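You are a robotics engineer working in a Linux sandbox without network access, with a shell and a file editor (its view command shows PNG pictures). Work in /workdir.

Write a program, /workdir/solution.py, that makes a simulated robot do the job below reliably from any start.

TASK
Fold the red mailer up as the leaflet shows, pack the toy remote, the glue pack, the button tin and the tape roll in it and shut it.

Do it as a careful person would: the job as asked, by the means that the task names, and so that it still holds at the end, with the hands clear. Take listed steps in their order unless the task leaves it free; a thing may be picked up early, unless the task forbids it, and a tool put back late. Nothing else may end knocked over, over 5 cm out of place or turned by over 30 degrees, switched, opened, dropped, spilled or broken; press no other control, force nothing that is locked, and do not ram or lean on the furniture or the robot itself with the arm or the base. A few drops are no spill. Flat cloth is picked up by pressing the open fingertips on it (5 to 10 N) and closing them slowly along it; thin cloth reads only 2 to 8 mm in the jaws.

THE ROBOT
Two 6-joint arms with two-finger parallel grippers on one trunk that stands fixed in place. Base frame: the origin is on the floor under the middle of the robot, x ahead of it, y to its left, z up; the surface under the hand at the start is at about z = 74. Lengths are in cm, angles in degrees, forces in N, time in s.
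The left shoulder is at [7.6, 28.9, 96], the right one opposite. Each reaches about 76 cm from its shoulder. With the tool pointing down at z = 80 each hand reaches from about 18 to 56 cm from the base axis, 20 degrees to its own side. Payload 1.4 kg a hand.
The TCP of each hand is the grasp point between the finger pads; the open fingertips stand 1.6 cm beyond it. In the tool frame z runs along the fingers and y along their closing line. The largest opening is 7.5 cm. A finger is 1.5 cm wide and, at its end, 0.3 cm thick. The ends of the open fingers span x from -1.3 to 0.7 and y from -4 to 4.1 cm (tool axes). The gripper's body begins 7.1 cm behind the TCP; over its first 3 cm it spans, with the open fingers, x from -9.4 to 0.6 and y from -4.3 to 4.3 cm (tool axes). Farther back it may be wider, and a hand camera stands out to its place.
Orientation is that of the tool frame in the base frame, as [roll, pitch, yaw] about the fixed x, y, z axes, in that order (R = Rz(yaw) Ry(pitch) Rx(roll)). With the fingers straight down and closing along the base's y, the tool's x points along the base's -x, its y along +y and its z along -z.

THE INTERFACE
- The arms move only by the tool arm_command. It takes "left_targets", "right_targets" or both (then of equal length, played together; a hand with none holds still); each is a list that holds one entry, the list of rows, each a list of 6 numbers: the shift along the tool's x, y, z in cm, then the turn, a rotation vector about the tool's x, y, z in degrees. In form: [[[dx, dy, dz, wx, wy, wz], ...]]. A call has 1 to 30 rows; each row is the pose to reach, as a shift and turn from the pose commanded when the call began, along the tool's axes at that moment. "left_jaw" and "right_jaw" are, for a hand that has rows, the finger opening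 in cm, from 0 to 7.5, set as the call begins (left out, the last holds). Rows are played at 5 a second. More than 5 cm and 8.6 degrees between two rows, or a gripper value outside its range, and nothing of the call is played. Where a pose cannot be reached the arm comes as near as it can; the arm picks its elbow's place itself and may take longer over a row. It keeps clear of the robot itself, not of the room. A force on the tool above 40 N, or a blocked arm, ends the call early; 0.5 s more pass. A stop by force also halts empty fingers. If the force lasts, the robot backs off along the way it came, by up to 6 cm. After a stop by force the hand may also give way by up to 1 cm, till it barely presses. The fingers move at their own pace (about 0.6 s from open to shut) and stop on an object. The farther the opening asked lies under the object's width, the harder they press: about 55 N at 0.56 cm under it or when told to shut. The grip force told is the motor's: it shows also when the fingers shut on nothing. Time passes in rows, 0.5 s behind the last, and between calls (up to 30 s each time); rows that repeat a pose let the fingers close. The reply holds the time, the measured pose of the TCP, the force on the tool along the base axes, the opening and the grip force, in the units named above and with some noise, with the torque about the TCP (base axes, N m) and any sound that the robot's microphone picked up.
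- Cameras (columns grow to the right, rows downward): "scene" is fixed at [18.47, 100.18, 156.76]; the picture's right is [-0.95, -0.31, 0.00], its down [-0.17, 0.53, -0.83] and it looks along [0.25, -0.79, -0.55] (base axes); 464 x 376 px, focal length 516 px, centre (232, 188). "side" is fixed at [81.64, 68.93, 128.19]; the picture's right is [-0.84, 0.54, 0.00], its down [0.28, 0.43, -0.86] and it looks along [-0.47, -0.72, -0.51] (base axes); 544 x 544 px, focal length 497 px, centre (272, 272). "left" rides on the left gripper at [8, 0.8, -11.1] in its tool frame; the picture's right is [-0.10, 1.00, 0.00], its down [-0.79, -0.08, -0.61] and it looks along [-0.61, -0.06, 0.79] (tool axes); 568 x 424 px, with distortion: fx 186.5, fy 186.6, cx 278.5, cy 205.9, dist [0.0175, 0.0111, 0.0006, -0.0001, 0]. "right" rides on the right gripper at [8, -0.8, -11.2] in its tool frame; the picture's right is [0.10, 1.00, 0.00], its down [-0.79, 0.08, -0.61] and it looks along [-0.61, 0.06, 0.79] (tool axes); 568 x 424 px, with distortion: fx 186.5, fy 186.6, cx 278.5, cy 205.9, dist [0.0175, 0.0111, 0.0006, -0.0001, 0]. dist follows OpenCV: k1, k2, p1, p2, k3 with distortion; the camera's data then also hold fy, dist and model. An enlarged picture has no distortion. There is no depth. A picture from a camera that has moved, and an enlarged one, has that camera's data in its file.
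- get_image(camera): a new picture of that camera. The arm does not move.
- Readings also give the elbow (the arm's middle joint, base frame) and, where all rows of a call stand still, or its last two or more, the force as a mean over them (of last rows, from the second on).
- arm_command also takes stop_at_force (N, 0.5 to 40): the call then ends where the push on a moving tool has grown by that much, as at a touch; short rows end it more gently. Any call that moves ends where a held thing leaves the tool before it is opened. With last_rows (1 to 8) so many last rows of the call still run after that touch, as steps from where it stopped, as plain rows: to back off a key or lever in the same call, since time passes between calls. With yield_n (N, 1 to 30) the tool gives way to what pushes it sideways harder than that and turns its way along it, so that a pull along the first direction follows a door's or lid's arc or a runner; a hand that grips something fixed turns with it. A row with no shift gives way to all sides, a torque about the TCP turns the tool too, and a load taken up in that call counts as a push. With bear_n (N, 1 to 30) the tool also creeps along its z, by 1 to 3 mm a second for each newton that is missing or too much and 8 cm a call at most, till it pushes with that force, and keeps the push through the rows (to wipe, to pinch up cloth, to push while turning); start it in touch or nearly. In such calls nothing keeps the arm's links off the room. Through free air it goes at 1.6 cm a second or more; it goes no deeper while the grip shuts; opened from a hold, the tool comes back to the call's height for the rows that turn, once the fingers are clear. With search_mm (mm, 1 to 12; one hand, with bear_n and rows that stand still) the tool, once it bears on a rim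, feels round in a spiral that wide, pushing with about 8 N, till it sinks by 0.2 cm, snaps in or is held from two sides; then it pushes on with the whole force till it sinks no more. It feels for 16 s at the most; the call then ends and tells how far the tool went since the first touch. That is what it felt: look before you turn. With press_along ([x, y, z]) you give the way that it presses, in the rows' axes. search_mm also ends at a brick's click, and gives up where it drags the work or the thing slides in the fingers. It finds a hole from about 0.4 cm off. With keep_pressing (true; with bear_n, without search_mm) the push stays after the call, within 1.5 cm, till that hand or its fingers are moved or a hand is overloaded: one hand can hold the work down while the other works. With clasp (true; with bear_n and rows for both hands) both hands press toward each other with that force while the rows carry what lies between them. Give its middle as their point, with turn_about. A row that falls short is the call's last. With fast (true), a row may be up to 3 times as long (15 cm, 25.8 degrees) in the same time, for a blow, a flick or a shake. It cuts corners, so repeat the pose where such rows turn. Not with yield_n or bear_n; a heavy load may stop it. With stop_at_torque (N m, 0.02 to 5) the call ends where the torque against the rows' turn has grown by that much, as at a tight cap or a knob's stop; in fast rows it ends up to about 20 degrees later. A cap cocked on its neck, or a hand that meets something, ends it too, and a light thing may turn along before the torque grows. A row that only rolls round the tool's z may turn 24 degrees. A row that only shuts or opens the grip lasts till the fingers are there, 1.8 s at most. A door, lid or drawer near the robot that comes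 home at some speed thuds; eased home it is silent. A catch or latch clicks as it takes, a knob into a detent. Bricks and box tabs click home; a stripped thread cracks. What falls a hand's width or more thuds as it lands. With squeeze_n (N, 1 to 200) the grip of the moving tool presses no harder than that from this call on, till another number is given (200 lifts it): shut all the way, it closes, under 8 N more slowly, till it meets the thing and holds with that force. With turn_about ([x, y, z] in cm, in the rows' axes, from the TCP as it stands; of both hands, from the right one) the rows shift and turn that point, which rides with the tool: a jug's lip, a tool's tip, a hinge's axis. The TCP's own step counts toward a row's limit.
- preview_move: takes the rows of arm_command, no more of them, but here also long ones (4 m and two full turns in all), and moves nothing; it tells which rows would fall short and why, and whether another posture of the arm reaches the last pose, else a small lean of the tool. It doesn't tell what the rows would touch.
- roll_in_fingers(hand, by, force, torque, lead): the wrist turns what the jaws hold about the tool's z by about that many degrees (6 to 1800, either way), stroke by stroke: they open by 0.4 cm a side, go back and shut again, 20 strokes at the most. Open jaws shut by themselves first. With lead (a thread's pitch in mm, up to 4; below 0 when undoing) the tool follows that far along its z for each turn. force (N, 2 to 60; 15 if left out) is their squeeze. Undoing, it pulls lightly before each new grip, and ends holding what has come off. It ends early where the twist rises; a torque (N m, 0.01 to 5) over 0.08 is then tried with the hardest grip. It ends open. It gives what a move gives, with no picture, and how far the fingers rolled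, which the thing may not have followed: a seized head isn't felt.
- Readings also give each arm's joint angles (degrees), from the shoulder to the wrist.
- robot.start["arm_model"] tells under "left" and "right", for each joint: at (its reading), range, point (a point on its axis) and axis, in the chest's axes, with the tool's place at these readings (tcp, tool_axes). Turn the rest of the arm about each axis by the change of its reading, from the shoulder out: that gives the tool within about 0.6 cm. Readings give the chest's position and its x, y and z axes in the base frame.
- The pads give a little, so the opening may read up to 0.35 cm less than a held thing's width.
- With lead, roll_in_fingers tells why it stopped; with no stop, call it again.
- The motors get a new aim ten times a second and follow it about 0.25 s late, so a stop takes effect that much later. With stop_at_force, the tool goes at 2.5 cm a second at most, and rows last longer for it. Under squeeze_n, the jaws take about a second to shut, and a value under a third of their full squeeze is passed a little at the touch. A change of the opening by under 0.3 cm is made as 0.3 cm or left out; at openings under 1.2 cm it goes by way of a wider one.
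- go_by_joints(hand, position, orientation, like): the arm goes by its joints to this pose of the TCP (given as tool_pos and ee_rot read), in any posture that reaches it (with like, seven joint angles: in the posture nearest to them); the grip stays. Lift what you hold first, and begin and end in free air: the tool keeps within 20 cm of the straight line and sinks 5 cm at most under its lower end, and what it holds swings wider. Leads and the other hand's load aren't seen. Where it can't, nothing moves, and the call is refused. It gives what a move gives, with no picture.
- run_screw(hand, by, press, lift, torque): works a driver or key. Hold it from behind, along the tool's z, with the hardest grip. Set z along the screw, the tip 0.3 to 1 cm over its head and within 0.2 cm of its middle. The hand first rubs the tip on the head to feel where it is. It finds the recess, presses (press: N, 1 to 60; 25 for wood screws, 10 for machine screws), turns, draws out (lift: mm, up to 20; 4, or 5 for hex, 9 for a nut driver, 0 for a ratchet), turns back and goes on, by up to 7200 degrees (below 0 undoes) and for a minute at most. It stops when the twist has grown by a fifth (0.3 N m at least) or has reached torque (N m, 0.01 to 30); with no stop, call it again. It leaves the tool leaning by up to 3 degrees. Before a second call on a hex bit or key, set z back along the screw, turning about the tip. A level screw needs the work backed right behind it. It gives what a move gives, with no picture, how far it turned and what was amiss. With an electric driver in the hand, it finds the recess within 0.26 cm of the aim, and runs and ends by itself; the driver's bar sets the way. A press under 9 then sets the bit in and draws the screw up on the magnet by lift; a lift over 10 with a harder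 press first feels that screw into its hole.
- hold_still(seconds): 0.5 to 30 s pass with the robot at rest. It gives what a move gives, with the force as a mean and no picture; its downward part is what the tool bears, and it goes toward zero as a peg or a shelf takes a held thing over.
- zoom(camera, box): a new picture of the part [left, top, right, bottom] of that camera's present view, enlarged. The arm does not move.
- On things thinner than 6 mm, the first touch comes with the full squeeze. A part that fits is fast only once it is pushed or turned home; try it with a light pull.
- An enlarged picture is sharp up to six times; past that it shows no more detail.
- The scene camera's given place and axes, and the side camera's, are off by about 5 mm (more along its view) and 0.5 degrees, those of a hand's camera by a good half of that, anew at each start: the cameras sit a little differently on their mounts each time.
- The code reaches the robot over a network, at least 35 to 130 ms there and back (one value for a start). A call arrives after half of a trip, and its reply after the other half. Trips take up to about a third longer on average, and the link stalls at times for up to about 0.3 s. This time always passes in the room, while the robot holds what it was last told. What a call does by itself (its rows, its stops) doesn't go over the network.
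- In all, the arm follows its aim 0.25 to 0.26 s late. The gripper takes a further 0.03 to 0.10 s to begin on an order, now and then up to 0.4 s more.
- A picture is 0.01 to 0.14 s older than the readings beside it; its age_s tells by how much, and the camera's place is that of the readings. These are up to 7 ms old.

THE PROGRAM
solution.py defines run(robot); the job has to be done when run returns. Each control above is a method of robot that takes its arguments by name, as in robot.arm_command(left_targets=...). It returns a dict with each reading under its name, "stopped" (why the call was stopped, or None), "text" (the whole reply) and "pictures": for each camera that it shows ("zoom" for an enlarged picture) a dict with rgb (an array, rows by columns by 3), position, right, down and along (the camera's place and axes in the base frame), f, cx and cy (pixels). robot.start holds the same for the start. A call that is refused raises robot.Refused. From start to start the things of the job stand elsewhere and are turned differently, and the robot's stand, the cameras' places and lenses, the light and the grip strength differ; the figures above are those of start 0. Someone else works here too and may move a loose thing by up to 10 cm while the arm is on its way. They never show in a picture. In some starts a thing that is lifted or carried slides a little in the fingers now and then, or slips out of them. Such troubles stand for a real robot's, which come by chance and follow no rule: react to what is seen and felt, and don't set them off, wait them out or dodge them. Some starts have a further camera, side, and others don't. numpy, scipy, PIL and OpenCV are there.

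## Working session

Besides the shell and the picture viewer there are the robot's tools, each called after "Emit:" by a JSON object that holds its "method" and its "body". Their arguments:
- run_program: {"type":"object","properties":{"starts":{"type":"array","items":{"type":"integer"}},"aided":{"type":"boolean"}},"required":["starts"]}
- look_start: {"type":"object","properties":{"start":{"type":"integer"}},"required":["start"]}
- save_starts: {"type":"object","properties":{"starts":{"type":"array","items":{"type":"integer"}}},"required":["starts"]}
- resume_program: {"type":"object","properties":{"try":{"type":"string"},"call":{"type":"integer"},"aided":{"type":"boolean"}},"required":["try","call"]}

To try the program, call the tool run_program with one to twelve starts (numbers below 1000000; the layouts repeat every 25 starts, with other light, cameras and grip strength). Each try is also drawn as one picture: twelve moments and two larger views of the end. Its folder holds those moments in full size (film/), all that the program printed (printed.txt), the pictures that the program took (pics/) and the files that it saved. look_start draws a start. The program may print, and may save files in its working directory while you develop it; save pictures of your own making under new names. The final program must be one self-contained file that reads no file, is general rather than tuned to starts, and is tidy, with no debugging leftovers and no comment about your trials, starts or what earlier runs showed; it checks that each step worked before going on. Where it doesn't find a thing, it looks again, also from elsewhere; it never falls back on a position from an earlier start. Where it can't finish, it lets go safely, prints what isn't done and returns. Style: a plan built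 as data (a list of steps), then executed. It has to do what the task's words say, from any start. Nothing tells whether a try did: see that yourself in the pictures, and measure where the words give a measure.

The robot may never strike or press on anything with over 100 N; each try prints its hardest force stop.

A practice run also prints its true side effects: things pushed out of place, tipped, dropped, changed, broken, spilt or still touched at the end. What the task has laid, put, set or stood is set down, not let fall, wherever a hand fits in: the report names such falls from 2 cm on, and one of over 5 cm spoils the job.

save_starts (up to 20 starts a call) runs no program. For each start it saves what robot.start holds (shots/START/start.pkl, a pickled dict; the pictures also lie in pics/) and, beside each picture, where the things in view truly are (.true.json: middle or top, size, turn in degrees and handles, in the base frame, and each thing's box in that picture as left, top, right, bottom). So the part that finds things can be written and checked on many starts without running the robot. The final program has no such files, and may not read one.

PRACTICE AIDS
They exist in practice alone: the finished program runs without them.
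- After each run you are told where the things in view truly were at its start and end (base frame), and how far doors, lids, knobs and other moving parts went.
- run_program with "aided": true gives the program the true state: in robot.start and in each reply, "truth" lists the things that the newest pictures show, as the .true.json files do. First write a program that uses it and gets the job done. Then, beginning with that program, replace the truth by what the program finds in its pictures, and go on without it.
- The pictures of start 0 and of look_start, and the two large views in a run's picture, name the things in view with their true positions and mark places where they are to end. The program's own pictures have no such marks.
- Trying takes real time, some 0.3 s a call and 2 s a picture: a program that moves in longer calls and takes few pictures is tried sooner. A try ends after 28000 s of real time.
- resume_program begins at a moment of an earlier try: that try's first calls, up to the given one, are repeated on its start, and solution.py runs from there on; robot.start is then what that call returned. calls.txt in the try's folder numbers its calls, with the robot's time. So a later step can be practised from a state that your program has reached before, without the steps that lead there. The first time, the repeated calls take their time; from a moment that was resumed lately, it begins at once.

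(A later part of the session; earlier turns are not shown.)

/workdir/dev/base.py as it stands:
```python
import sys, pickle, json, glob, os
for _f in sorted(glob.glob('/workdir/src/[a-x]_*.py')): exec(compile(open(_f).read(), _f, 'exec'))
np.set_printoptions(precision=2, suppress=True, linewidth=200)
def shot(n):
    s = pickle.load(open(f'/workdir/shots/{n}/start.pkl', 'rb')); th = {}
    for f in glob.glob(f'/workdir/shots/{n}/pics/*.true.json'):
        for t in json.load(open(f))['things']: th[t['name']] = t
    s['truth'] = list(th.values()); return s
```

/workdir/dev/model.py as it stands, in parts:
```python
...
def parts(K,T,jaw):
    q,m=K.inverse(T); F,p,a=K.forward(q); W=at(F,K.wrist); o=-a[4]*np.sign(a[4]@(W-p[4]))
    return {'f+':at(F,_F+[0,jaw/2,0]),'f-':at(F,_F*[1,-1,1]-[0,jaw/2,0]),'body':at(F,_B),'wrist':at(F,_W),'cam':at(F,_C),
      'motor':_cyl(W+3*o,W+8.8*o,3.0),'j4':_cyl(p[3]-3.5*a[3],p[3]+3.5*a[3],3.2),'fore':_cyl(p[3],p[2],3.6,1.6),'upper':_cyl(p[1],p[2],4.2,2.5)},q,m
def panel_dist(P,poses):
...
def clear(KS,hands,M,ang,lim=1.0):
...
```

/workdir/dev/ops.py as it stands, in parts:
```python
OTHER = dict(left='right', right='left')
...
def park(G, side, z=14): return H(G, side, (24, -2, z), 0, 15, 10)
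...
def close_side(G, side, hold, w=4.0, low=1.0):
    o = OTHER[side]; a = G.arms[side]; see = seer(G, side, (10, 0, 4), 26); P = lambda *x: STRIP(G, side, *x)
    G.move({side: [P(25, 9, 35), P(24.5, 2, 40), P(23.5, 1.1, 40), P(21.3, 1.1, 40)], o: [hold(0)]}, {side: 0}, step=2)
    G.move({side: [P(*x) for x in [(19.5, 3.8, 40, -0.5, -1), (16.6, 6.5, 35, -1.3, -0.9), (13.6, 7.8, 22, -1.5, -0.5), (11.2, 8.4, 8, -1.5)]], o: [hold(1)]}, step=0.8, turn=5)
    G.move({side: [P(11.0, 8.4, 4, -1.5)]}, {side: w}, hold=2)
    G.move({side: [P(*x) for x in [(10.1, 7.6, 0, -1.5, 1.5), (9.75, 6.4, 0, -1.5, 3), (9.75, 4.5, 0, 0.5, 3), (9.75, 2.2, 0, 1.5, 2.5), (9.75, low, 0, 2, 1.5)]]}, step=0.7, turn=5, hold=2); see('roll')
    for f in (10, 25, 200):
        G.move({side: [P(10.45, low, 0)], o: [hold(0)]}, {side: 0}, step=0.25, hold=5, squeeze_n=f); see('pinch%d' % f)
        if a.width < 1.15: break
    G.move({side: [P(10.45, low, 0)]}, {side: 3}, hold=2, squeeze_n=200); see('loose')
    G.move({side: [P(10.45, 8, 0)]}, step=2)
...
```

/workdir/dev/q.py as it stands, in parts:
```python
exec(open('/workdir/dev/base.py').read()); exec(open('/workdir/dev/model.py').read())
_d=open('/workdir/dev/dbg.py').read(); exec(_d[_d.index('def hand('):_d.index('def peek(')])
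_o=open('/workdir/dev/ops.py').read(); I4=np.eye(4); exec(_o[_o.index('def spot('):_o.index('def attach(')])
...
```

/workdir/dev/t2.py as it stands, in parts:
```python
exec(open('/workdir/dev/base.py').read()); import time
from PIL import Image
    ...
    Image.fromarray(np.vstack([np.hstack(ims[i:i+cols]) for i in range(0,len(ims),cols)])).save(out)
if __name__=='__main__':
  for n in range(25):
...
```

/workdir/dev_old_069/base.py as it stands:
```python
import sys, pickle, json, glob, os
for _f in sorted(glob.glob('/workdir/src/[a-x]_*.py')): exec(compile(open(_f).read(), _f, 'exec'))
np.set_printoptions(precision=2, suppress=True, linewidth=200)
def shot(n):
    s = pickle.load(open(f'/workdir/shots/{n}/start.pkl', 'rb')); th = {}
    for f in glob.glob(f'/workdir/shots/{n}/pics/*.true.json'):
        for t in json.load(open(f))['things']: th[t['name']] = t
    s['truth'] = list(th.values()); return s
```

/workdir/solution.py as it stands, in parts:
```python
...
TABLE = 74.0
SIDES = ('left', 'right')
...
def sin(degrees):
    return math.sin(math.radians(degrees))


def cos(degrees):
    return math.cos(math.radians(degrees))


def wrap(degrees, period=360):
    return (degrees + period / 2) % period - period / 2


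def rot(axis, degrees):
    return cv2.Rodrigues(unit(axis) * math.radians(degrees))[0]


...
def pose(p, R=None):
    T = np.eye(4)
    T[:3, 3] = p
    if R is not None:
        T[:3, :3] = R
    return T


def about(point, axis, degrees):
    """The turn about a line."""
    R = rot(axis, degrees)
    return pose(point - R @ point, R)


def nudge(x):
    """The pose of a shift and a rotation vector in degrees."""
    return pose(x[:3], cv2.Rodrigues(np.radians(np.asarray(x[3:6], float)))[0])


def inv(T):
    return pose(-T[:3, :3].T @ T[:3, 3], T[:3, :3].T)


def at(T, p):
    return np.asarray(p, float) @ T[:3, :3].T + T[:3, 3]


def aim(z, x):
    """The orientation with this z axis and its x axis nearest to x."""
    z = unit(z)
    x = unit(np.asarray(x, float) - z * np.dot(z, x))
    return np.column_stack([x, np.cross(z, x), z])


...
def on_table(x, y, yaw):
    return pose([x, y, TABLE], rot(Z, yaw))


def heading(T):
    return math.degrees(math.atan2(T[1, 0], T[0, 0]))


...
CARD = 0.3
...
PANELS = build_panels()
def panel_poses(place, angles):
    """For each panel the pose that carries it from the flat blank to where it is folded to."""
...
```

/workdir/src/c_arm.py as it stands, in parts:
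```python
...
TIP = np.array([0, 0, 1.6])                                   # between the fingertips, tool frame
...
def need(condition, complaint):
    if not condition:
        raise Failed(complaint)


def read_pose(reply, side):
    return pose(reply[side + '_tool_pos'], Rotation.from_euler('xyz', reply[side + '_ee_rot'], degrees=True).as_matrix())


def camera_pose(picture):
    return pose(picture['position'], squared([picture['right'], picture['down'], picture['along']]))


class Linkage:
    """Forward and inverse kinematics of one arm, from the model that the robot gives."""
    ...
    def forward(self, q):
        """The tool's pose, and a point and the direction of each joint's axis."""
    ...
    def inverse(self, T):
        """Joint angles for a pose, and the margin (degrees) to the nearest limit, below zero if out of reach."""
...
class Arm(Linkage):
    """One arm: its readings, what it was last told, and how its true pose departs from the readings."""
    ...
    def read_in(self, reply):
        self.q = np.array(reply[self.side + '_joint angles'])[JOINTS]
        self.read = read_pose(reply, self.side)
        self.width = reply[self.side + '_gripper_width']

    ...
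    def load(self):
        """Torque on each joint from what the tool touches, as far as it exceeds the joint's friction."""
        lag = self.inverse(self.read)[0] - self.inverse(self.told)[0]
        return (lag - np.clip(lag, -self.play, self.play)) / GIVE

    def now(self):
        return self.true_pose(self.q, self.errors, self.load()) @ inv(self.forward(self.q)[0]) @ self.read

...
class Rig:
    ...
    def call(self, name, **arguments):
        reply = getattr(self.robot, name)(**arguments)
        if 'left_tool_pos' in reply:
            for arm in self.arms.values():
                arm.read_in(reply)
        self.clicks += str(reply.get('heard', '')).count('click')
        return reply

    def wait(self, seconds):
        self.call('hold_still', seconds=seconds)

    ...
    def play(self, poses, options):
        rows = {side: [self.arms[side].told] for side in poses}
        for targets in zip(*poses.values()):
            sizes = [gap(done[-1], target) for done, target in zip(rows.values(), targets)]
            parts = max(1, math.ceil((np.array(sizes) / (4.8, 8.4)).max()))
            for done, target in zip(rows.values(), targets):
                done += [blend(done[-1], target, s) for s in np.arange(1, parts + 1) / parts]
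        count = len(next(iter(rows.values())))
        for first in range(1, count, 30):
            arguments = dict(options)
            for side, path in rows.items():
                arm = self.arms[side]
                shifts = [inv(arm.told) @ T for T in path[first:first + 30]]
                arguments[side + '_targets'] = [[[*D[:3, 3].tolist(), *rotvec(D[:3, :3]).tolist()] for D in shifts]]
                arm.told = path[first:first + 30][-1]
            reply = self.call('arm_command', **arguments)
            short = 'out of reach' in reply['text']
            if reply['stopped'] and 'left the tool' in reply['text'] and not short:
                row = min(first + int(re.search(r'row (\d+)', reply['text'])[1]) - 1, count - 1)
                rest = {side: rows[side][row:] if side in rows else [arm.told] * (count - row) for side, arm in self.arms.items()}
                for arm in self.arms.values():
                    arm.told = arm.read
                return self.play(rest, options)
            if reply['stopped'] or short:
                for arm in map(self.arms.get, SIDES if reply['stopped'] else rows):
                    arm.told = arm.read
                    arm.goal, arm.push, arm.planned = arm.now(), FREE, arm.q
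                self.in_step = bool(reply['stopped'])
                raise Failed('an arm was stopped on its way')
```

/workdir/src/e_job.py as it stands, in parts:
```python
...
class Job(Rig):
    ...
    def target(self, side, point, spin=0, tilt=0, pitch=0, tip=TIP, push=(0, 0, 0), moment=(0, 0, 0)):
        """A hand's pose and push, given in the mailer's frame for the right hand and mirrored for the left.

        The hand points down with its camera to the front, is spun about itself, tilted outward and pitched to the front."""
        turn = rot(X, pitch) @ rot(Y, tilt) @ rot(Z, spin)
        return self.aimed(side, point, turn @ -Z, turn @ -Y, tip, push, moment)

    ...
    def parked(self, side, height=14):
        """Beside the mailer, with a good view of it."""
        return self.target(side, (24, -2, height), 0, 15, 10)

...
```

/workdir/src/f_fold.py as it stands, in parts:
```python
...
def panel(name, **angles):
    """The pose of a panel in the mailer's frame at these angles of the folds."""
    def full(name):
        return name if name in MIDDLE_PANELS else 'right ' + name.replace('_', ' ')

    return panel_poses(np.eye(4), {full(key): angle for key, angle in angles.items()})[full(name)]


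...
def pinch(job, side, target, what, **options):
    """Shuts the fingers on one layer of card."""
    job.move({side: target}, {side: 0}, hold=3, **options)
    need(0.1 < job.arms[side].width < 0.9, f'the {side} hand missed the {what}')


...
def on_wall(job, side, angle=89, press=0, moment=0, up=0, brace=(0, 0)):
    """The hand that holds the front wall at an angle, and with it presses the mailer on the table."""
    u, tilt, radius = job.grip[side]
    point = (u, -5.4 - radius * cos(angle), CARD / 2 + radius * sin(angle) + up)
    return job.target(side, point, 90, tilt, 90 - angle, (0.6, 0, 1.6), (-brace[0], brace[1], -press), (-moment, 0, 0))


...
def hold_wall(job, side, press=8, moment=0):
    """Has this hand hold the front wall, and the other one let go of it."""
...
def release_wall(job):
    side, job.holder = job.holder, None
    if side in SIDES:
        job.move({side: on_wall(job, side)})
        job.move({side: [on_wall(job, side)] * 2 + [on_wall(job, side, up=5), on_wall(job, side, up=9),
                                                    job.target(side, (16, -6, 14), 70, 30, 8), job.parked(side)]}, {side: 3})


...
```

```bash
cd /workdir; sed -i "s/self.clicks += str(reply.get('heard', '')).count('click')/self.clicks += reply['text'].count('click')/" src/c_arm.py
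cat > src/h_pack.py <<'EOF'

# ---------------------------------------------------------------- packing

# name: (size, place in the tray)
GOODS = {'toy remote': ((14, 4, 1.8), (0, 2.55)), 'glue pack': ((5.8, 2.6, 2), (0, -1.9)),
         'tape roll': ((4.1, 4.1, 1.9), (5.95, -1.95)), 'button tin': ((3.9, 3.9, 2), (6, -1.95))}


def grip_pose(point, bearing, lean, roll=0):
    """The fingertips at a point, leaning from the vertical toward a bearing."""
    ahead = np.array([cos(bearing), sin(bearing), 0])
    R = rot(ahead, roll) @ aim(ahead * sin(lean) - Z * cos(lean), -ahead)
    return pose(point - R @ TIP, R)


def body_room(T):
    """How far the hand's camera and wrist stay from the robot's trunk."""
    points = at(T, [(10, 1.9, -13.4), (10, -1.9, -13.4), (10, 1.9, -10.6), (10, -1.9, -10.6), (-4.4, 0, -19.7)])
    return min(np.maximum(points[:, 0] - 16.8, points[:, 2] - 86.3).min(), (np.hypot(points[:, 0] - 6, abs(points[:, 1]) - 30) - 5.5).min())


def choose_grip(arm, size, point, yaw):
    outward, options = math.degrees(math.atan2(point[1] + 30 * arm.sign, point[0] - 6)), []
    if size[0] == size[1]:
        ways = [(outward + turn, False) for turn in range(-60, 61, 15)]
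    else:
        ways = [(yaw + turn, turn % 180 == 0) for turn in range(0, 360, 180 if size[0] > 7 else 90)]
    for bearing, across in ways:
        for lean in range(0 if size[0] > 7 else 21, 50, 3):
            for roll in (0, -7, 7, -14, 14):
                T = grip_pose(point, bearing, lean, roll)
                if all(arm.inverse(U)[1] > 5 and body_room(U) > 1 for U in (T, T @ pose([0, 0, -5]), pose([0, 0, 3]) @ T)):
                    options.append((lean + 3 * abs(roll) + abs(wrap(bearing - outward)) / 10 + 8 * across, bearing, lean, roll, across))
    need(options, 'it is out of reach')
    return min(options)[1:]


def pack(job, name):
    size, (u, v) = GOODS[name]
    foot, yaw = job.find(name)
    side = 'left' if foot[1] > 0 else 'right'
    arm, point = job.arms[side], foot + 0.75 * Z
    bearing, lean, roll, across = choose_grip(arm, size, point, yaw)
    long, wide = size[:2] if across else size[1::-1]
    T = grip_pose(point, bearing, lean, roll)
    job.move({side: [pose([0, 0, 5]) @ T @ pose([0, 0, -5]), T @ pose([0, 0, -5])]}, {side: min(7.5, wide + 2.5)})
    job.move({side: T}, step=1.2, hold=1)
    job.move({side: T}, {side: 0}, hold=5, squeeze_n=10)
    held = arm.width
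    need(held > wide - 0.7, 'the hand missed it')
    level = grip_pose(point, 0, lean)[:3, :3].T
    sole = TIP + level @ (0, 0, -0.75)
    corners = sole + np.array([(i * long / 2, j * wide / 2, 0) for i in (-1, 1) for j in (-1, 1)]) @ level.T * (0.8 if size[0] == size[1] else 1)
    way = (90, lean, 22 if size[0] > 7 else 0) if across else (0, -8 if u else 0, 21)

    def carried(v, z, u=u):
        P = job.target(side, (u, v, z), *way, tip=sole * (1, arm.sign, 1))[0]
        return pose([0, 0, TABLE + z - at(P, corners)[:, 2].min()]) @ P

    vs = (-0.5, 0.4, 1.6) if across else (-3.8, -2.5, -2.4)
    job.move({side: [pose([0, 0, 3]) @ T, pose([0, 0, 8]) @ T, carried(-6, 9, 26), carried(-5, 9, u + 5), carried(vs[0], 8.5)]})
    need(arm.width > held - 0.5, 'it slipped out')
    job.move({side: [carried(vs[1], 6.3), carried(vs[2], 2.5), carried(v, 0.7), carried(v, 0.3), (carried(v, 0.3), np.r_[-1.5 * Z, 0, 0, 0])]}, step=1, hold=1)
    job.move({side: carried(v, 0.3)}, {side: max(held, wide) + 0.7}, hold=3, squeeze_n=200)
    job.move({side: [carried((v + vs[2]) / 2, 2.5), carried(vs[1], 6.3), carried(vs[0], 8.5)]}, step=1.5)
    job.move({side: [carried(-5, 9, u + 5), carried(-6, 9, 24), job.parked(side)]})
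    job.locate()
EOF
cat > src/i_shut.py <<'EOF'

# ---------------------------------------------------------------- shutting

def offset(job, side, target, shift):
    """A target's pose, shifted along the mailer's axes."""
    return pose(job.place[:3, :3] @ np.multiply(shift, (job.arms[side].sign, 1, 1))) @ target[0]


def fold_wing(job, side):
    """Turns the lid's wing in with the shut fingers, far enough that it springs back to just inside the side wall."""
    wing = side + ' wing'

    def behind(angle, share=1):
        force = share * min(1 + angle / 60, 3.3)
        T, marks = panel('wing', back=90, lid=5 * force * cos(angle), wing=angle), (0, 20, 45, 70, 90, 130, 170)
        return job.target(side, at(T, (13.05, 15.3, -0.45)), 0, np.interp(angle, marks, (35, 35, 35, 35, 30, 15, 5)),
                          np.interp(angle, marks, (0, 5, 22, 39, 52, 58, 62)), push=force * T[:3, 2])

    hold_wall(job, OTHER[side], 14, 8)
    job.locate(wing)
    start = behind(-22, 0)
    job.move({side: [offset(job, side, start, (5, -8, 3)), offset(job, side, start, (4, 0, 2)), start]}, {side: 0})
    job.move({side: [behind(angle) for angle in (*range(0, 151, 15), 160, 172)]}, step=0.8, turn=5, hold=1)
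    job.wait(6)
    job.move({side: [behind(150, 0.7), behind(125, 0.4), behind(100, 0), behind(80, 0), job.target(side, (16, -2, 12), 0, 30, 35)]}, step=1.2)
    job.park(side)
    job.angles[wing] = 100
    job.locate(wing)
    need(job.angles[wing] > 90, 'the wing springs back too far')


def crease_tuck(job, side):
    """Pinches the tuck flap and bends it as far as the wings allow."""
    helper = OTHER[side]

    def held(tuck, lid, tuck_moment=0, lid_moment=0, out=0):
        force = (tuck_moment - lid_moment) / 10.47
        point = at(panel('tuck', back=90, lid=lid, tuck=tuck), (2.5 + out * sin(30), 24.27 + out * cos(30), CARD / 2))
        return job.target(side, point, 90, 30, lid + tuck, push=force * np.array([0, cos(lid), sin(lid)]),
                          moment=(tuck_moment + 2.6 * force * cos(tuck)) * X)

    def moment(angle):
        return math.copysign(min(0.36 * abs(angle), 9 + 0.085 * abs(angle)), angle)

    hold_wall(job, helper, 14, 8)
    job.locate('lid', 'tuck')
    tuck, lid = job.angles['tuck'], job.angles['lid']
    job.move({side: [offset(job, side, held(tuck, lid, out=6), (4, -8, 0)), held(tuck, lid, out=6)]}, {side: 4.5})
    job.move({side: held(tuck, lid)}, step=1.5)
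    pinch(job, side, held(tuck, lid), 'tuck flap')
    stages = ((10, 0), (25, 0), (40, -3), (55, -8), (70, -14), (85, -20), (100, -29), (112, -37), (122, -45))
    job.move({side: [held(tuck, lid, moment(tuck), moment(lid)) for tuck, lid in stages],
              helper: on_wall(job, helper, 89, 14, 8, brace=(0, -1.5))}, turn=6, hold=2)
    job.wait(6)
    job.move({side: [held(100, -35, 9, -5), held(75, -15, 0, 3), held(72, 3, 0, 8), held(73, -6)], helper: on_wall(job, helper, 89, 10, 8)})
    job.move({side: [held(73, -6)] * 2 + [held(73, -6, out=6), job.target(side, (14, 0, 22), 90, 30, 20), job.parked(side)]}, {side: 4})
    release_wall(job)
    job.angles.update(front=90, lid=-8, tuck=66)
    job.locate('lid', 'tuck')
    need(job.angles['tuck'] > 40, 'the tuck flap springs back too far')


def cage_tuck(job, side):
    """Bends the tuck flap down with one fingertip until flap and lid stand as a wedge between the open fingers, and pinches that."""
    lid, tuck = job.angles['lid'], job.angles['tuck']
    share = np.interp(lid, (-10, 45), (0, 1))
    lids = lid + (1 - share) * np.array([0, 4, 13, 23, 31]) + share * np.array([0, 3, 4, 3, 2])
    pitches = (1 - share) * np.array([22, 18, 12, 8, 5]) + share * 31

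    def finger(lid, tuck, pitch, radius=3.3, beyond=0, down=0, opening=5.3):
        point = at(panel('tuck', back=90, lid=lid, tuck=tuck), (1.5, 21.67 + radius, 0)) + beyond * np.array([0, sin(pitch), -cos(pitch)])
        return job.target(side, point, 90, 24, pitch, (0.6, opening / 2, 1.6), (0, 0, -down))

    start = finger(lid, tuck, pitches[0])
    job.move({side: [offset(job, side, start, shift) for shift in ((14, -3, 4), (0, 0, 4), (0, 0, 1.2))]}, {side: 5.3}, squeeze_n=200)
    job.move({side: [start, finger(lids[1], 86, pitches[1], down=1.5), finger(lids[2], 98, pitches[2], down=2.5),
                     finger(lids[3], 102, pitches[3], 4.5, down=2), finger(lids[4], 108, pitches[4], 5.08, 0.8, 2)]}, step=0.7)
    job.move({side: finger(lids[4] + 1, 112, pitches[4] - 2, 5.08, 0.6, 1.5, 5)}, {side: 0}, hold=3, squeeze_n=12)
    need(2.4 < job.arms[side].width < 5.2, 'the lid slipped out of the pinch')


def shut_lid(job, side):
    """Swings the pinched lid down until its flap is inside the front wall; the other hand takes over and presses it home."""
    helper, arm, end = OTHER[side], job.arms[side], 71

    def on_lid(lid, force=0, over=0, u=6):
        return job.target(helper, at(panel('lid', back=90, lid=lid), (u, 18.7, -0.25)) + over * Z, 0, 38, 5, push=(0, 0, -force))

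    job.move({helper: [job.target(helper, (18, -2, 18), 0, 30, 5), job.target(helper, (10, -1, 14), 0, 38, 5)]}, {helper: 0})
    cage_tuck(job, side)
    grasp = inv(job.place) @ arm.now()
    _, v, z = at(grasp, (0, -arm.sign * arm.width / 2, 1.6))
    start = math.degrees(math.atan2(5.4 - v, z - 5.95))

    def swung(lid, press=0, out=0):
        T = job.place @ about(np.array([0, 5.4, 5.95]), X, lid - start) @ grasp @ pose([0, 0, -out])
        return T, np.r_[press * (job.place[:3, :3] @ (0, 0.7 * sin(lid), -1)), 0, 0, 0]

    first, second = np.linspace(start, end, 4)[1:3]
    job.move({side: [swung(lid, 2) for lid in (first, second, end)],
              helper: [on_lid(first, over=3, u=9), on_lid(second, over=2, u=7), on_lid(end - 1)]}, step=2.5, turn=7.5)
    job.move({side: [swung(end + 1, out=out) for out in (0.3, 1, 2.5, 6)], helper: [on_lid(end + more, 4) for more in (3, 6, 10, 14)]},
             {side: arm.width + 0.5}, step=0.8, squeeze_n=200)
    job.move({helper: [on_lid(90, 5), on_lid(90, 10)], side: job.target(side, (8, -8, 14), 90, 30, 30)}, step=1.5, hold=2)
    job.wait(6)
    job.move({helper: [on_lid(90), on_lid(90, over=5), job.parked(helper)], side: job.parked(side)})
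    job.wait(3)
    job.angles.update(lid=89, tuck=91)
    job.locate('lid', 'tuck')
    need(job.angles['lid'] > 84, 'the lid springs open')
EOF
cat > src/y_plan.py <<'EOF'

# ---------------------------------------------------------------- the plan

PLAN = [
    ('find the blank and calibrate the hands on it', survey),
    ('square the blank up', square_up),
    ('lift the right front ear', lift_ear, 'right'),
    ('lift the front wall', lift_front, 'right'),
    ('stand the front wall up', stand_front, 'right'),
    ('fold the left front ear in', fold_front_ear, 'left'),
    ('fold the left back ear in', fold_back_ear, 'left'),
    ('loosen the left side', loosen_strip, 'left'),
    ('fold the right front ear in', fold_front_ear, 'right'),
    ('fold the right back ear in', fold_back_ear, 'right'),
    ('loosen the right side', loosen_strip, 'right'),
    ('raise the back wall', raise_back, 'right'),
    ('roll the right side wall in', close_side, 'right'),
    ('let go of the back wall', leave_back, 'right'),
    ('roll the left side wall in', close_side, 'left'),
    ('let go of the tray', finish_tray),
    ('pack the toy remote', pack, 'toy remote'),
    ('pack the glue pack', pack, 'glue pack'),
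    ('pack the tape roll', pack, 'tape roll'),
    ('pack the button tin', pack, 'button tin'),
    ('fold the left wing in', fold_wing, 'left'),
    ('fold the right wing in', fold_wing, 'right'),
    ('crease the tuck flap', crease_tuck, 'right'),
    ('shut the lid', shut_lid, 'right'),
]
EOF
cat > dev/dbg.py <<'EOF'

import pickle, os, sys, time, traceback
from PIL import Image
np.set_printoptions(precision=2, suppress=True, linewidth=200)
TNAME = {'front wall': 'front', 'back wall': 'back', 'lid': 'lid', 'tuck flap': 'tuck'}
for _s in SIDES:
    for _a, _b in (('front ear', 'front ear'), ('back ear', 'back ear'), ('outer wall', 'outer'), ('wall top', 'top'), ('inner wall', 'inner'), ('lid wing', 'wing')): TNAME[_s + ' ' + _a] = _s + ' ' + _b
SHORT = lambda n: ''.join(w[0] for w in n.split()).upper() if ' ' in n else n
LOG = []
def say(*a): LOG.append(' '.join(map(str, a))); open('log.txt', 'a').write(LOG[-1] + '\n')
def caller():
    f = sys._getframe(2); out = []
    while f and f.f_code.co_name not in ('drive', 'run'):
        if f.f_code.co_name not in ('move', 'play', 'call', 'park', 'pinch', 'locate'): out.append('%s:%d' % (f.f_code.co_name, f.f_lineno - f.f_code.co_firstlineno))
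        f = f.f_back
    return '<'.join(out)
class Dev(Job):
    snaps = True
    def __init__(s, robot):
        Job.__init__(s, robot); s.calls = 0; s.ang = {}; s.things = {}; s.trueM = None; s.gauge = np.eye(4); s.lags = []; s.pics = []; s.t = 0
        s.fixed = {k: {a: b for a, b in c.items() if a != 'rgb'} for k, c in robot.start['pictures'].items() if k in ('scene', 'side')}; s.absorb(robot.start)
    def absorb(s, r):
        t = r.get('truth') or []
        for x in t:
            old = s.things.get(x['name'])
            if old and x['name'] in GOODS and np.linalg.norm(np.subtract(old['centre'], x['centre'])) > 1.5 and min(a.width for a in s.arms.values()) < 9: say('   moved', x['name'], old['centre'], '->', x['centre'], x['yaw'], x['tilt'])
            s.things[x['name']] = x
            if x['name'] == 'red mailer': s.trueM = pose([*x['centre'][:2], TABLE], rot(Z, x['yaw'])); s.lift = (x['centre'][2] - 74.15, x['tilt'])
        s.ang.update({TNAME[x['name'][11:]]: x['now'] for x in t if 'now' in x})
    def call(s, name, **kw):
        r = Job.call(s, name, **kw); s.calls += 1; s.absorb(r); s.t = r.get('t', s.t)
        if 'left_tool_pos' in r:
            for line in r['text'].split('\n'):
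                key = line.split(':')[0]
                if not (key.startswith(('left_', 'right_', 'chest')) or key == 't' or 'joints allow' in key or not key): say('  !! call', s.calls, caller(), line[:170])
            s.lags.append({k: dict(call=s.calls, told=a.inverse(a.told)[0], read=a.inverse(a.read)[0], head=a.heading.copy(), push=a.push, plan=a.planned) for k, a in s.arms.items()})
        return r
    def row(s, arm, goal, push):
        T = Job.row(s, arm, goal, push)
        if arm.margin < 0: say('  IK', caller(), arm.side, 'margin %.0f' % arm.margin, arm.planned.round(0))
        return T
    def state(s):
        if s.trueM is None: return ''
        D = inv(s.place) @ s.gauge @ s.trueM
        return ' '.join('%s=%.0f' % (SHORT(k), s.ang[k]) for k in PANELS if abs(s.ang.get(k, 0)) >= 1.5 and (k in s.loose or abs(s.ang[k] - s.angles.get(k, 0)) > 2.5)) + ' d(%.1f %.1f %.0f)' % (D[0, 3], D[1, 3], heading(D)) + (' up%.1f/%d' % s.lift if s.lift[0] > 0.25 or s.lift[1] > 1 else '')
    def snap(s, name, p=(0, 0, 4), size=44):
        cam = 'side' if 'side' in s.fixed else 'scene'; c = s.fixed[cam]; q = at(inv(camera_pose(c)) @ s.place, p); u, v = c['cx'] + c['f'] * q[0] / q[2], c['cy'] + c['f'] * q[1] / q[2]; h = size * c['f'] / q[2] / 2
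        W, H = 2 * c['cx'], 2 * c['cy']
        r = s.call('zoom', camera=cam, box=[int(max(0, u - h)), int(max(0, v - h * H / W)), int(min(W, u + h)), int(min(H, v + h * H / W))])
        Image.fromarray(r['pictures']['zoom']['rgb']).save('s%03d_%s.jpg' % (s.calls, name), quality=88)
    def move(s, paths, *a, **k):
        who = caller()
        try: Job.move(s, paths, *a, **k)
        finally:
            near = [x for x in paths if at(s.arms[x].goal, TIP)[2] < TABLE + 8 or s.arms[x].push.any() or 'tuck' in who or 'lid' in who]
            if s.snaps and near and not who.startswith(('survey', 'square_up')): s.snap(who.split('<')[0].replace(':', '_'))
            if not who.startswith('survey'): say('  [%d %s]' % (s.calls, who), s.state() if s.snaps and near else '', *['|%s e%s w%.2f' % (x[0], (at(inv(s.place) @ s.arms[x].now(), TIP) - at(inv(s.place) @ s.arms[x].goal, TIP)).round(1).tolist(), s.arms[x].width) for x in paths])
    def locate(s, *unknown):
        before = (s.place, dict(s.angles), sorted(s.loose | set(unknown)), unknown); s.seen = []
        try: return Job.locate(s, *unknown)
        finally:
            pickle.dump(dict(views=s.seen, before=before, after=(s.place, dict(s.angles)), true=(s.gauge @ s.trueM if s.trueM is not None else None, dict(s.ang)), things=s.things, gauge=s.gauge, arms={k: (a.now(), a.width, a.q) for k, a in s.arms.items()}), open('v%03d.pkl' % s.calls, 'wb'))
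            say('  <%d locate %s t=%.0f> (%.1f %.1f %.0f) ag %.2f' % (s.calls, caller(), s.t, *s.place[:2, 3], heading(s.place), AG[-1] if AG else 0), s.state(), '| err', *['%s%+.0f' % (SHORT(k), s.angles.get(k, 0) - s.ang.get(k, 0)) for k in before[2] if abs(s.angles.get(k, 0) - s.ang.get(k, 0)) > 1.5])
    def find(s, name):
        x = s.things[name]; return at(s.gauge, np.array(x['centre']) - Z * GOODS[name][0][2] / 2), x['yaw'] + heading(s.gauge)
    def mark(s, name):
        s.wait(0.5); d = {k: v for k, v in s.__dict__.items() if k not in ('robot', 'seen')}; pickle.dump({**d, "arms": {k: a.__dict__ for k, a in s.arms.items()}}, open("state_%s.pkl" % name, "wb"))
AG = []; _fit_mailer = fit_mailer; _calibrate = calibrate; _View = View; CUR = []
def fit_mailer(*a, **k): r = _fit_mailer(*a, **k); AG.append(r[2]); return r
class View(_View):
    def __init__(v, camera, picture, place):
        _View.__init__(v, camera, picture, place)
        if CUR and hasattr(CUR[0], 'seen') and picture is not CUR[0].scene_picture: CUR[0].seen.append((camera, picture, place))
def calibrate(job, sightings):
    t = time.time(); r = _calibrate(job, sightings)
    if len(sightings) > 4:
        if job.trueM is not None:
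            a = np.subtract(*(job.things['red mailer %s inner wall' % k]['centre'] for k in SIDES[::-1])) if all('red mailer %s inner wall' % k in job.things for k in SIDES) else job.trueM[:3, 0]
            job.gauge = job.place @ inv(on_table(*job.trueM[:2, 3], math.degrees(math.atan2(a[1], a[0]))))
        say('  cal', len(sightings), 'misfit med %.1f max %.1f' % (np.median(r), max(r)), 'gauge', at(job.gauge, (40, 0, 74)) - (40, 0, 74), '%.1f' % heading(job.gauge), 't %.1f' % (time.time() - t))
        pickle.dump(dict(sightings=sightings, views=job.seen, place=job.place, things=job.things, gauge=job.gauge, errors={k: a.errors for k, a in job.arms.items()}, start=job.robot.start), open('cal.pkl', 'wb'))
    return r
def resume(robot, path):
    G = Dev.__new__(Dev); G.__dict__.update(pickle.load(open(path, 'rb'))); G.robot = robot
    for k, d in list(G.arms.items()): G.arms[k] = Arm.__new__(Arm); G.arms[k].__dict__.update(d)
    return G
def drive(job, first=0, last=99):
    CUR[:] = [job]; job.seen = []
    try:
        for n, (what, step, *args) in list(enumerate(PLAN))[first:last + 1]:
            if n > first: job.mark('%02d' % n)
            say('== %d %s call %d t %.0f' % (n, what, job.calls, job.t)); step(job, *args)
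        job.mark('%02d' % (n + 1)); say('== end call', job.calls); print('done', n, 't %.0f' % job.t)
    except Exception as e:
        say(traceback.format_exc(limit=-2)); print('step', n, what, 'call', job.calls, repr(e)); job.snap('failed')
    pickle.dump(job.lags, open('lags.pkl', 'wb'))
EOF
cat > dev/mk.sh <<'EOF'
#!/bin/bash
cd /workdir; cat src/[a-y]_*.py dev/dbg.py dev/${1:-exp.py} > solution.py; python3 -c "import ast;ast.parse(open('/workdir/solution.py').read())"
EOF
cat > dev/exp.py <<'EOF'
def run(robot):
    drive(Dev(robot))
EOF
rm dev/ops.py; bash dev/mk.sh
cat > dev/dry.py <<'EOF'
"""dry.py layout x y yaw [first last]: plays the plan on a fake robot, reports reach and clearance trouble"""
exec(open('/workdir/dev/base.py').read()); exec(open('/workdir/dev/model.py').read())
for _f in glob.glob('/workdir/src/y_*.py'): exec(open(_f).read())
exec(open('/workdir/dev/dbg.py').read()); os.makedirs('/tmp/dry', exist_ok=True); os.chdir('/tmp/dry')
FULL = os.environ.get('FULL'); WORST = {}
def note(kind, value, more=''):
    key = (kind, STEP[0], sys._getframe(1).f_locals.get('who', ''))
    if value < WORST.get(key, (99,))[0]: WORST[key] = (value, more)
STEP = [0]
class Fake:
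    class Refused(Exception): pass
    def __init__(s, n):
        s.start = shot(n); s.K = {k: Linkage(s.start, k) for k in SIDES}
        s.T = {k: read_pose(s.start, k) for k in s.K}; s.jaw = {k: 7.5 for k in s.K}; s.held = 0.25
    def reply(s):
        r = dict(stopped=None, text='t: 0', t=0, pictures={}, truth=[])
        for k in s.K:
            q = s.K[k].inverse(s.T[k])[0]
            if s.job: a = s.job.arms[k]; q = a.planned
            F = s.K[k].forward(q)[0]; r[k + '_tool_pos'] = F[:3, 3]; r[k + '_ee_rot'] = Rotation.from_matrix(F[:3, :3]).as_euler('xyz', degrees=True)
            r[k + '_joint angles'] = np.insert(q, 2, 0); r[k + '_gripper_width'] = s.jaw[k] or s.held
        return r
    def arm_command(s, **kw):
        who = caller().replace('arm_command:1<', '')
        s.held = {12: 4.0, 10: 4.2 if 'pack' in who else 0.9, 200: 0.25}.get(kw.get('squeeze_n'), s.held); T0 = dict(s.T); N = max(len(kw[k + '_targets'][0]) for k in s.K if k + '_targets' in kw)
        for i in range(N):
            for k in s.K:
                if k + '_targets' in kw: s.T[k] = T0[k] @ nudge(kw[k + '_targets'][0][i]); s.jaw[k] = kw.get(k + '_jaw', s.jaw[k])
            if i % 3 == 0 or i == N - 1:
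                S = {k: parts(s.K[k], s.T[k], s.jaw[k])[0] for k in s.K}; LK = ('motor', 'j4', 'fore', 'upper')
                if FULL:
                    C = {k: [np.vstack([P[::1 if l else 3] for n, P in S[k].items() if (n in LK) == l]) for l in (False, True)] for k in S}
                    for l1 in (0, 1):
                        tree = cKDTree(C['left'][l1])
                        for l2 in (0, 1):
                            d = tree.query(C['right'][l2], distance_upper_bound=6)[0].min() - (0, 0.7, 1.7)[l1 + l2]
                            if d < 2.5: note('ARMS', d, ('hands', 'hand-link', 'links')[l1 + l2])
                for k in S:
                    P = np.vstack([S[k][n] for n in S[k] if n not in ('upper', 'fore')])
                    d = min(np.maximum(P[:, 0] - 16.5, P[:, 2] - 85.8).min(), np.maximum(np.hypot(S[k]['cam'][:, 0] - 6, abs(S[k]['cam'][:, 1]) - 30) - 5.5, S[k]['cam'][:, 2] - 100).min())
                    if d < 0.7: note('BODY', d, k)
        return s.reply()
    def hold_still(s, **kw): return s.reply()
class Dry(Job):
    def locate(s, *unknown):
        if STEP[0] == 2 and s.__dict__.get('again'): s.angles['right front ear'] = 12
        s.again = STEP[0] == 2
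        for k in unknown: s.angles.setdefault(k, 0)
    def find(s, name):
        x = {t['name']: t for t in s.robot.start['truth']}[name]; return np.array(x['centre']) - Z * GOODS[name][0][2] / 2, x['yaw']
    def row(s, arm, goal, push):
        T = Job.row(s, arm, goal, push); who = caller()
        if arm.margin < 3: note('IK', arm.margin, '%s %s' % (arm.side, arm.planned.round(0)))
        if FULL:
            pp = parts(s.robot.K[arm.side], goal, s.robot.jaw[arm.side])[0]; tip = at(goal, TIP); poses = panel_poses(s.place, s.angles)
            for n, P in pp.items():
                z = P[(P - tip) @ goal[:3, 2] < -3][:, 2]
                if len(z) and z.min() < TABLE + 1: note('TABLE', z.min() - TABLE, arm.side + ' ' + n)
                if n != 'upper' and (FULL == '2' or n[:2] not in ('f+', 'f-') or abs(at(inv(s.place), tip)[2]) > 9 and not push.any()):
                    for pn, d in panel_dist(P, poses).items():
                        if d < 0.8: note('BOX', d, '%s %s %s tip %s' % (arm.side, n, pn, at(inv(s.place), tip).round(1)))
        return T
def dry(n, x, y, yaw, first=2, last=99):
    F = Fake(n); F.job = None; job = F.job = Dry(F); job.place = on_table(x, y, yaw); WORST.clear()
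    if first == 0:
        job.place = on_table(39, 0, -90)
        for l in LOOKOUTS: job.move({k: job.target(k, *l) for k in SIDES}, dict.fromkeys(SIDES, 0))
        job.place = on_table(x, y, yaw)
    job.move({k: job.target(k, (14, -1, 11), 0, 12, 10) for k in SIDES})
    for i, (what, step, *args) in list(enumerate(PLAN))[2:last + 1]:
        STEP[0] = i; step(job, *args)
    return [(k, v) for k, v in WORST.items() if k[1] >= first]
if __name__ == '__main__':
    a = sys.argv[1:]
    for k, v in dry(int(a[0]), *map(float, a[1:4]), *map(int, a[4:])): print(*k, '%.1f' % v[0], v[1])
EOF
time FULL=1 python3 dev/dry.py 9 39 0 -90 0
```

```text
Traceback (most recent call last):
  File "/workdir/dev/dry.py", line 75, in <module>
    for k, v in dry(int(a[0]), *map(float, a[1:4]), *map(int, a[4:])): print(*k, '%.1f' % v[0], v[1])
                ~~~^^^^^^^^^^^^^^^^^^^^^^^^^^^^^^^^^^^^^^^^^^^^^^^^^^
  File "/workdir/dev/dry.py", line 71, in dry
    STEP[0] = i; step(job, *args)
                 ~~~~^^^^^^^^^^^^
  File "/workdir/src/h_pack.py", line 50, in pack
    need(held > wide - 0.7, 'the hand missed it')
    ~~~~^^^^^^^^^^^^^^^^^^^^^^^^^^^^^^^^^^^^^^^^^
  File "/workdir/src/c_arm.py", line 21, in need
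    raise Failed(complaint)
Failed: the hand missed it

real	0m9.957s
user	0m9.975s
sys	0m0.076s
```

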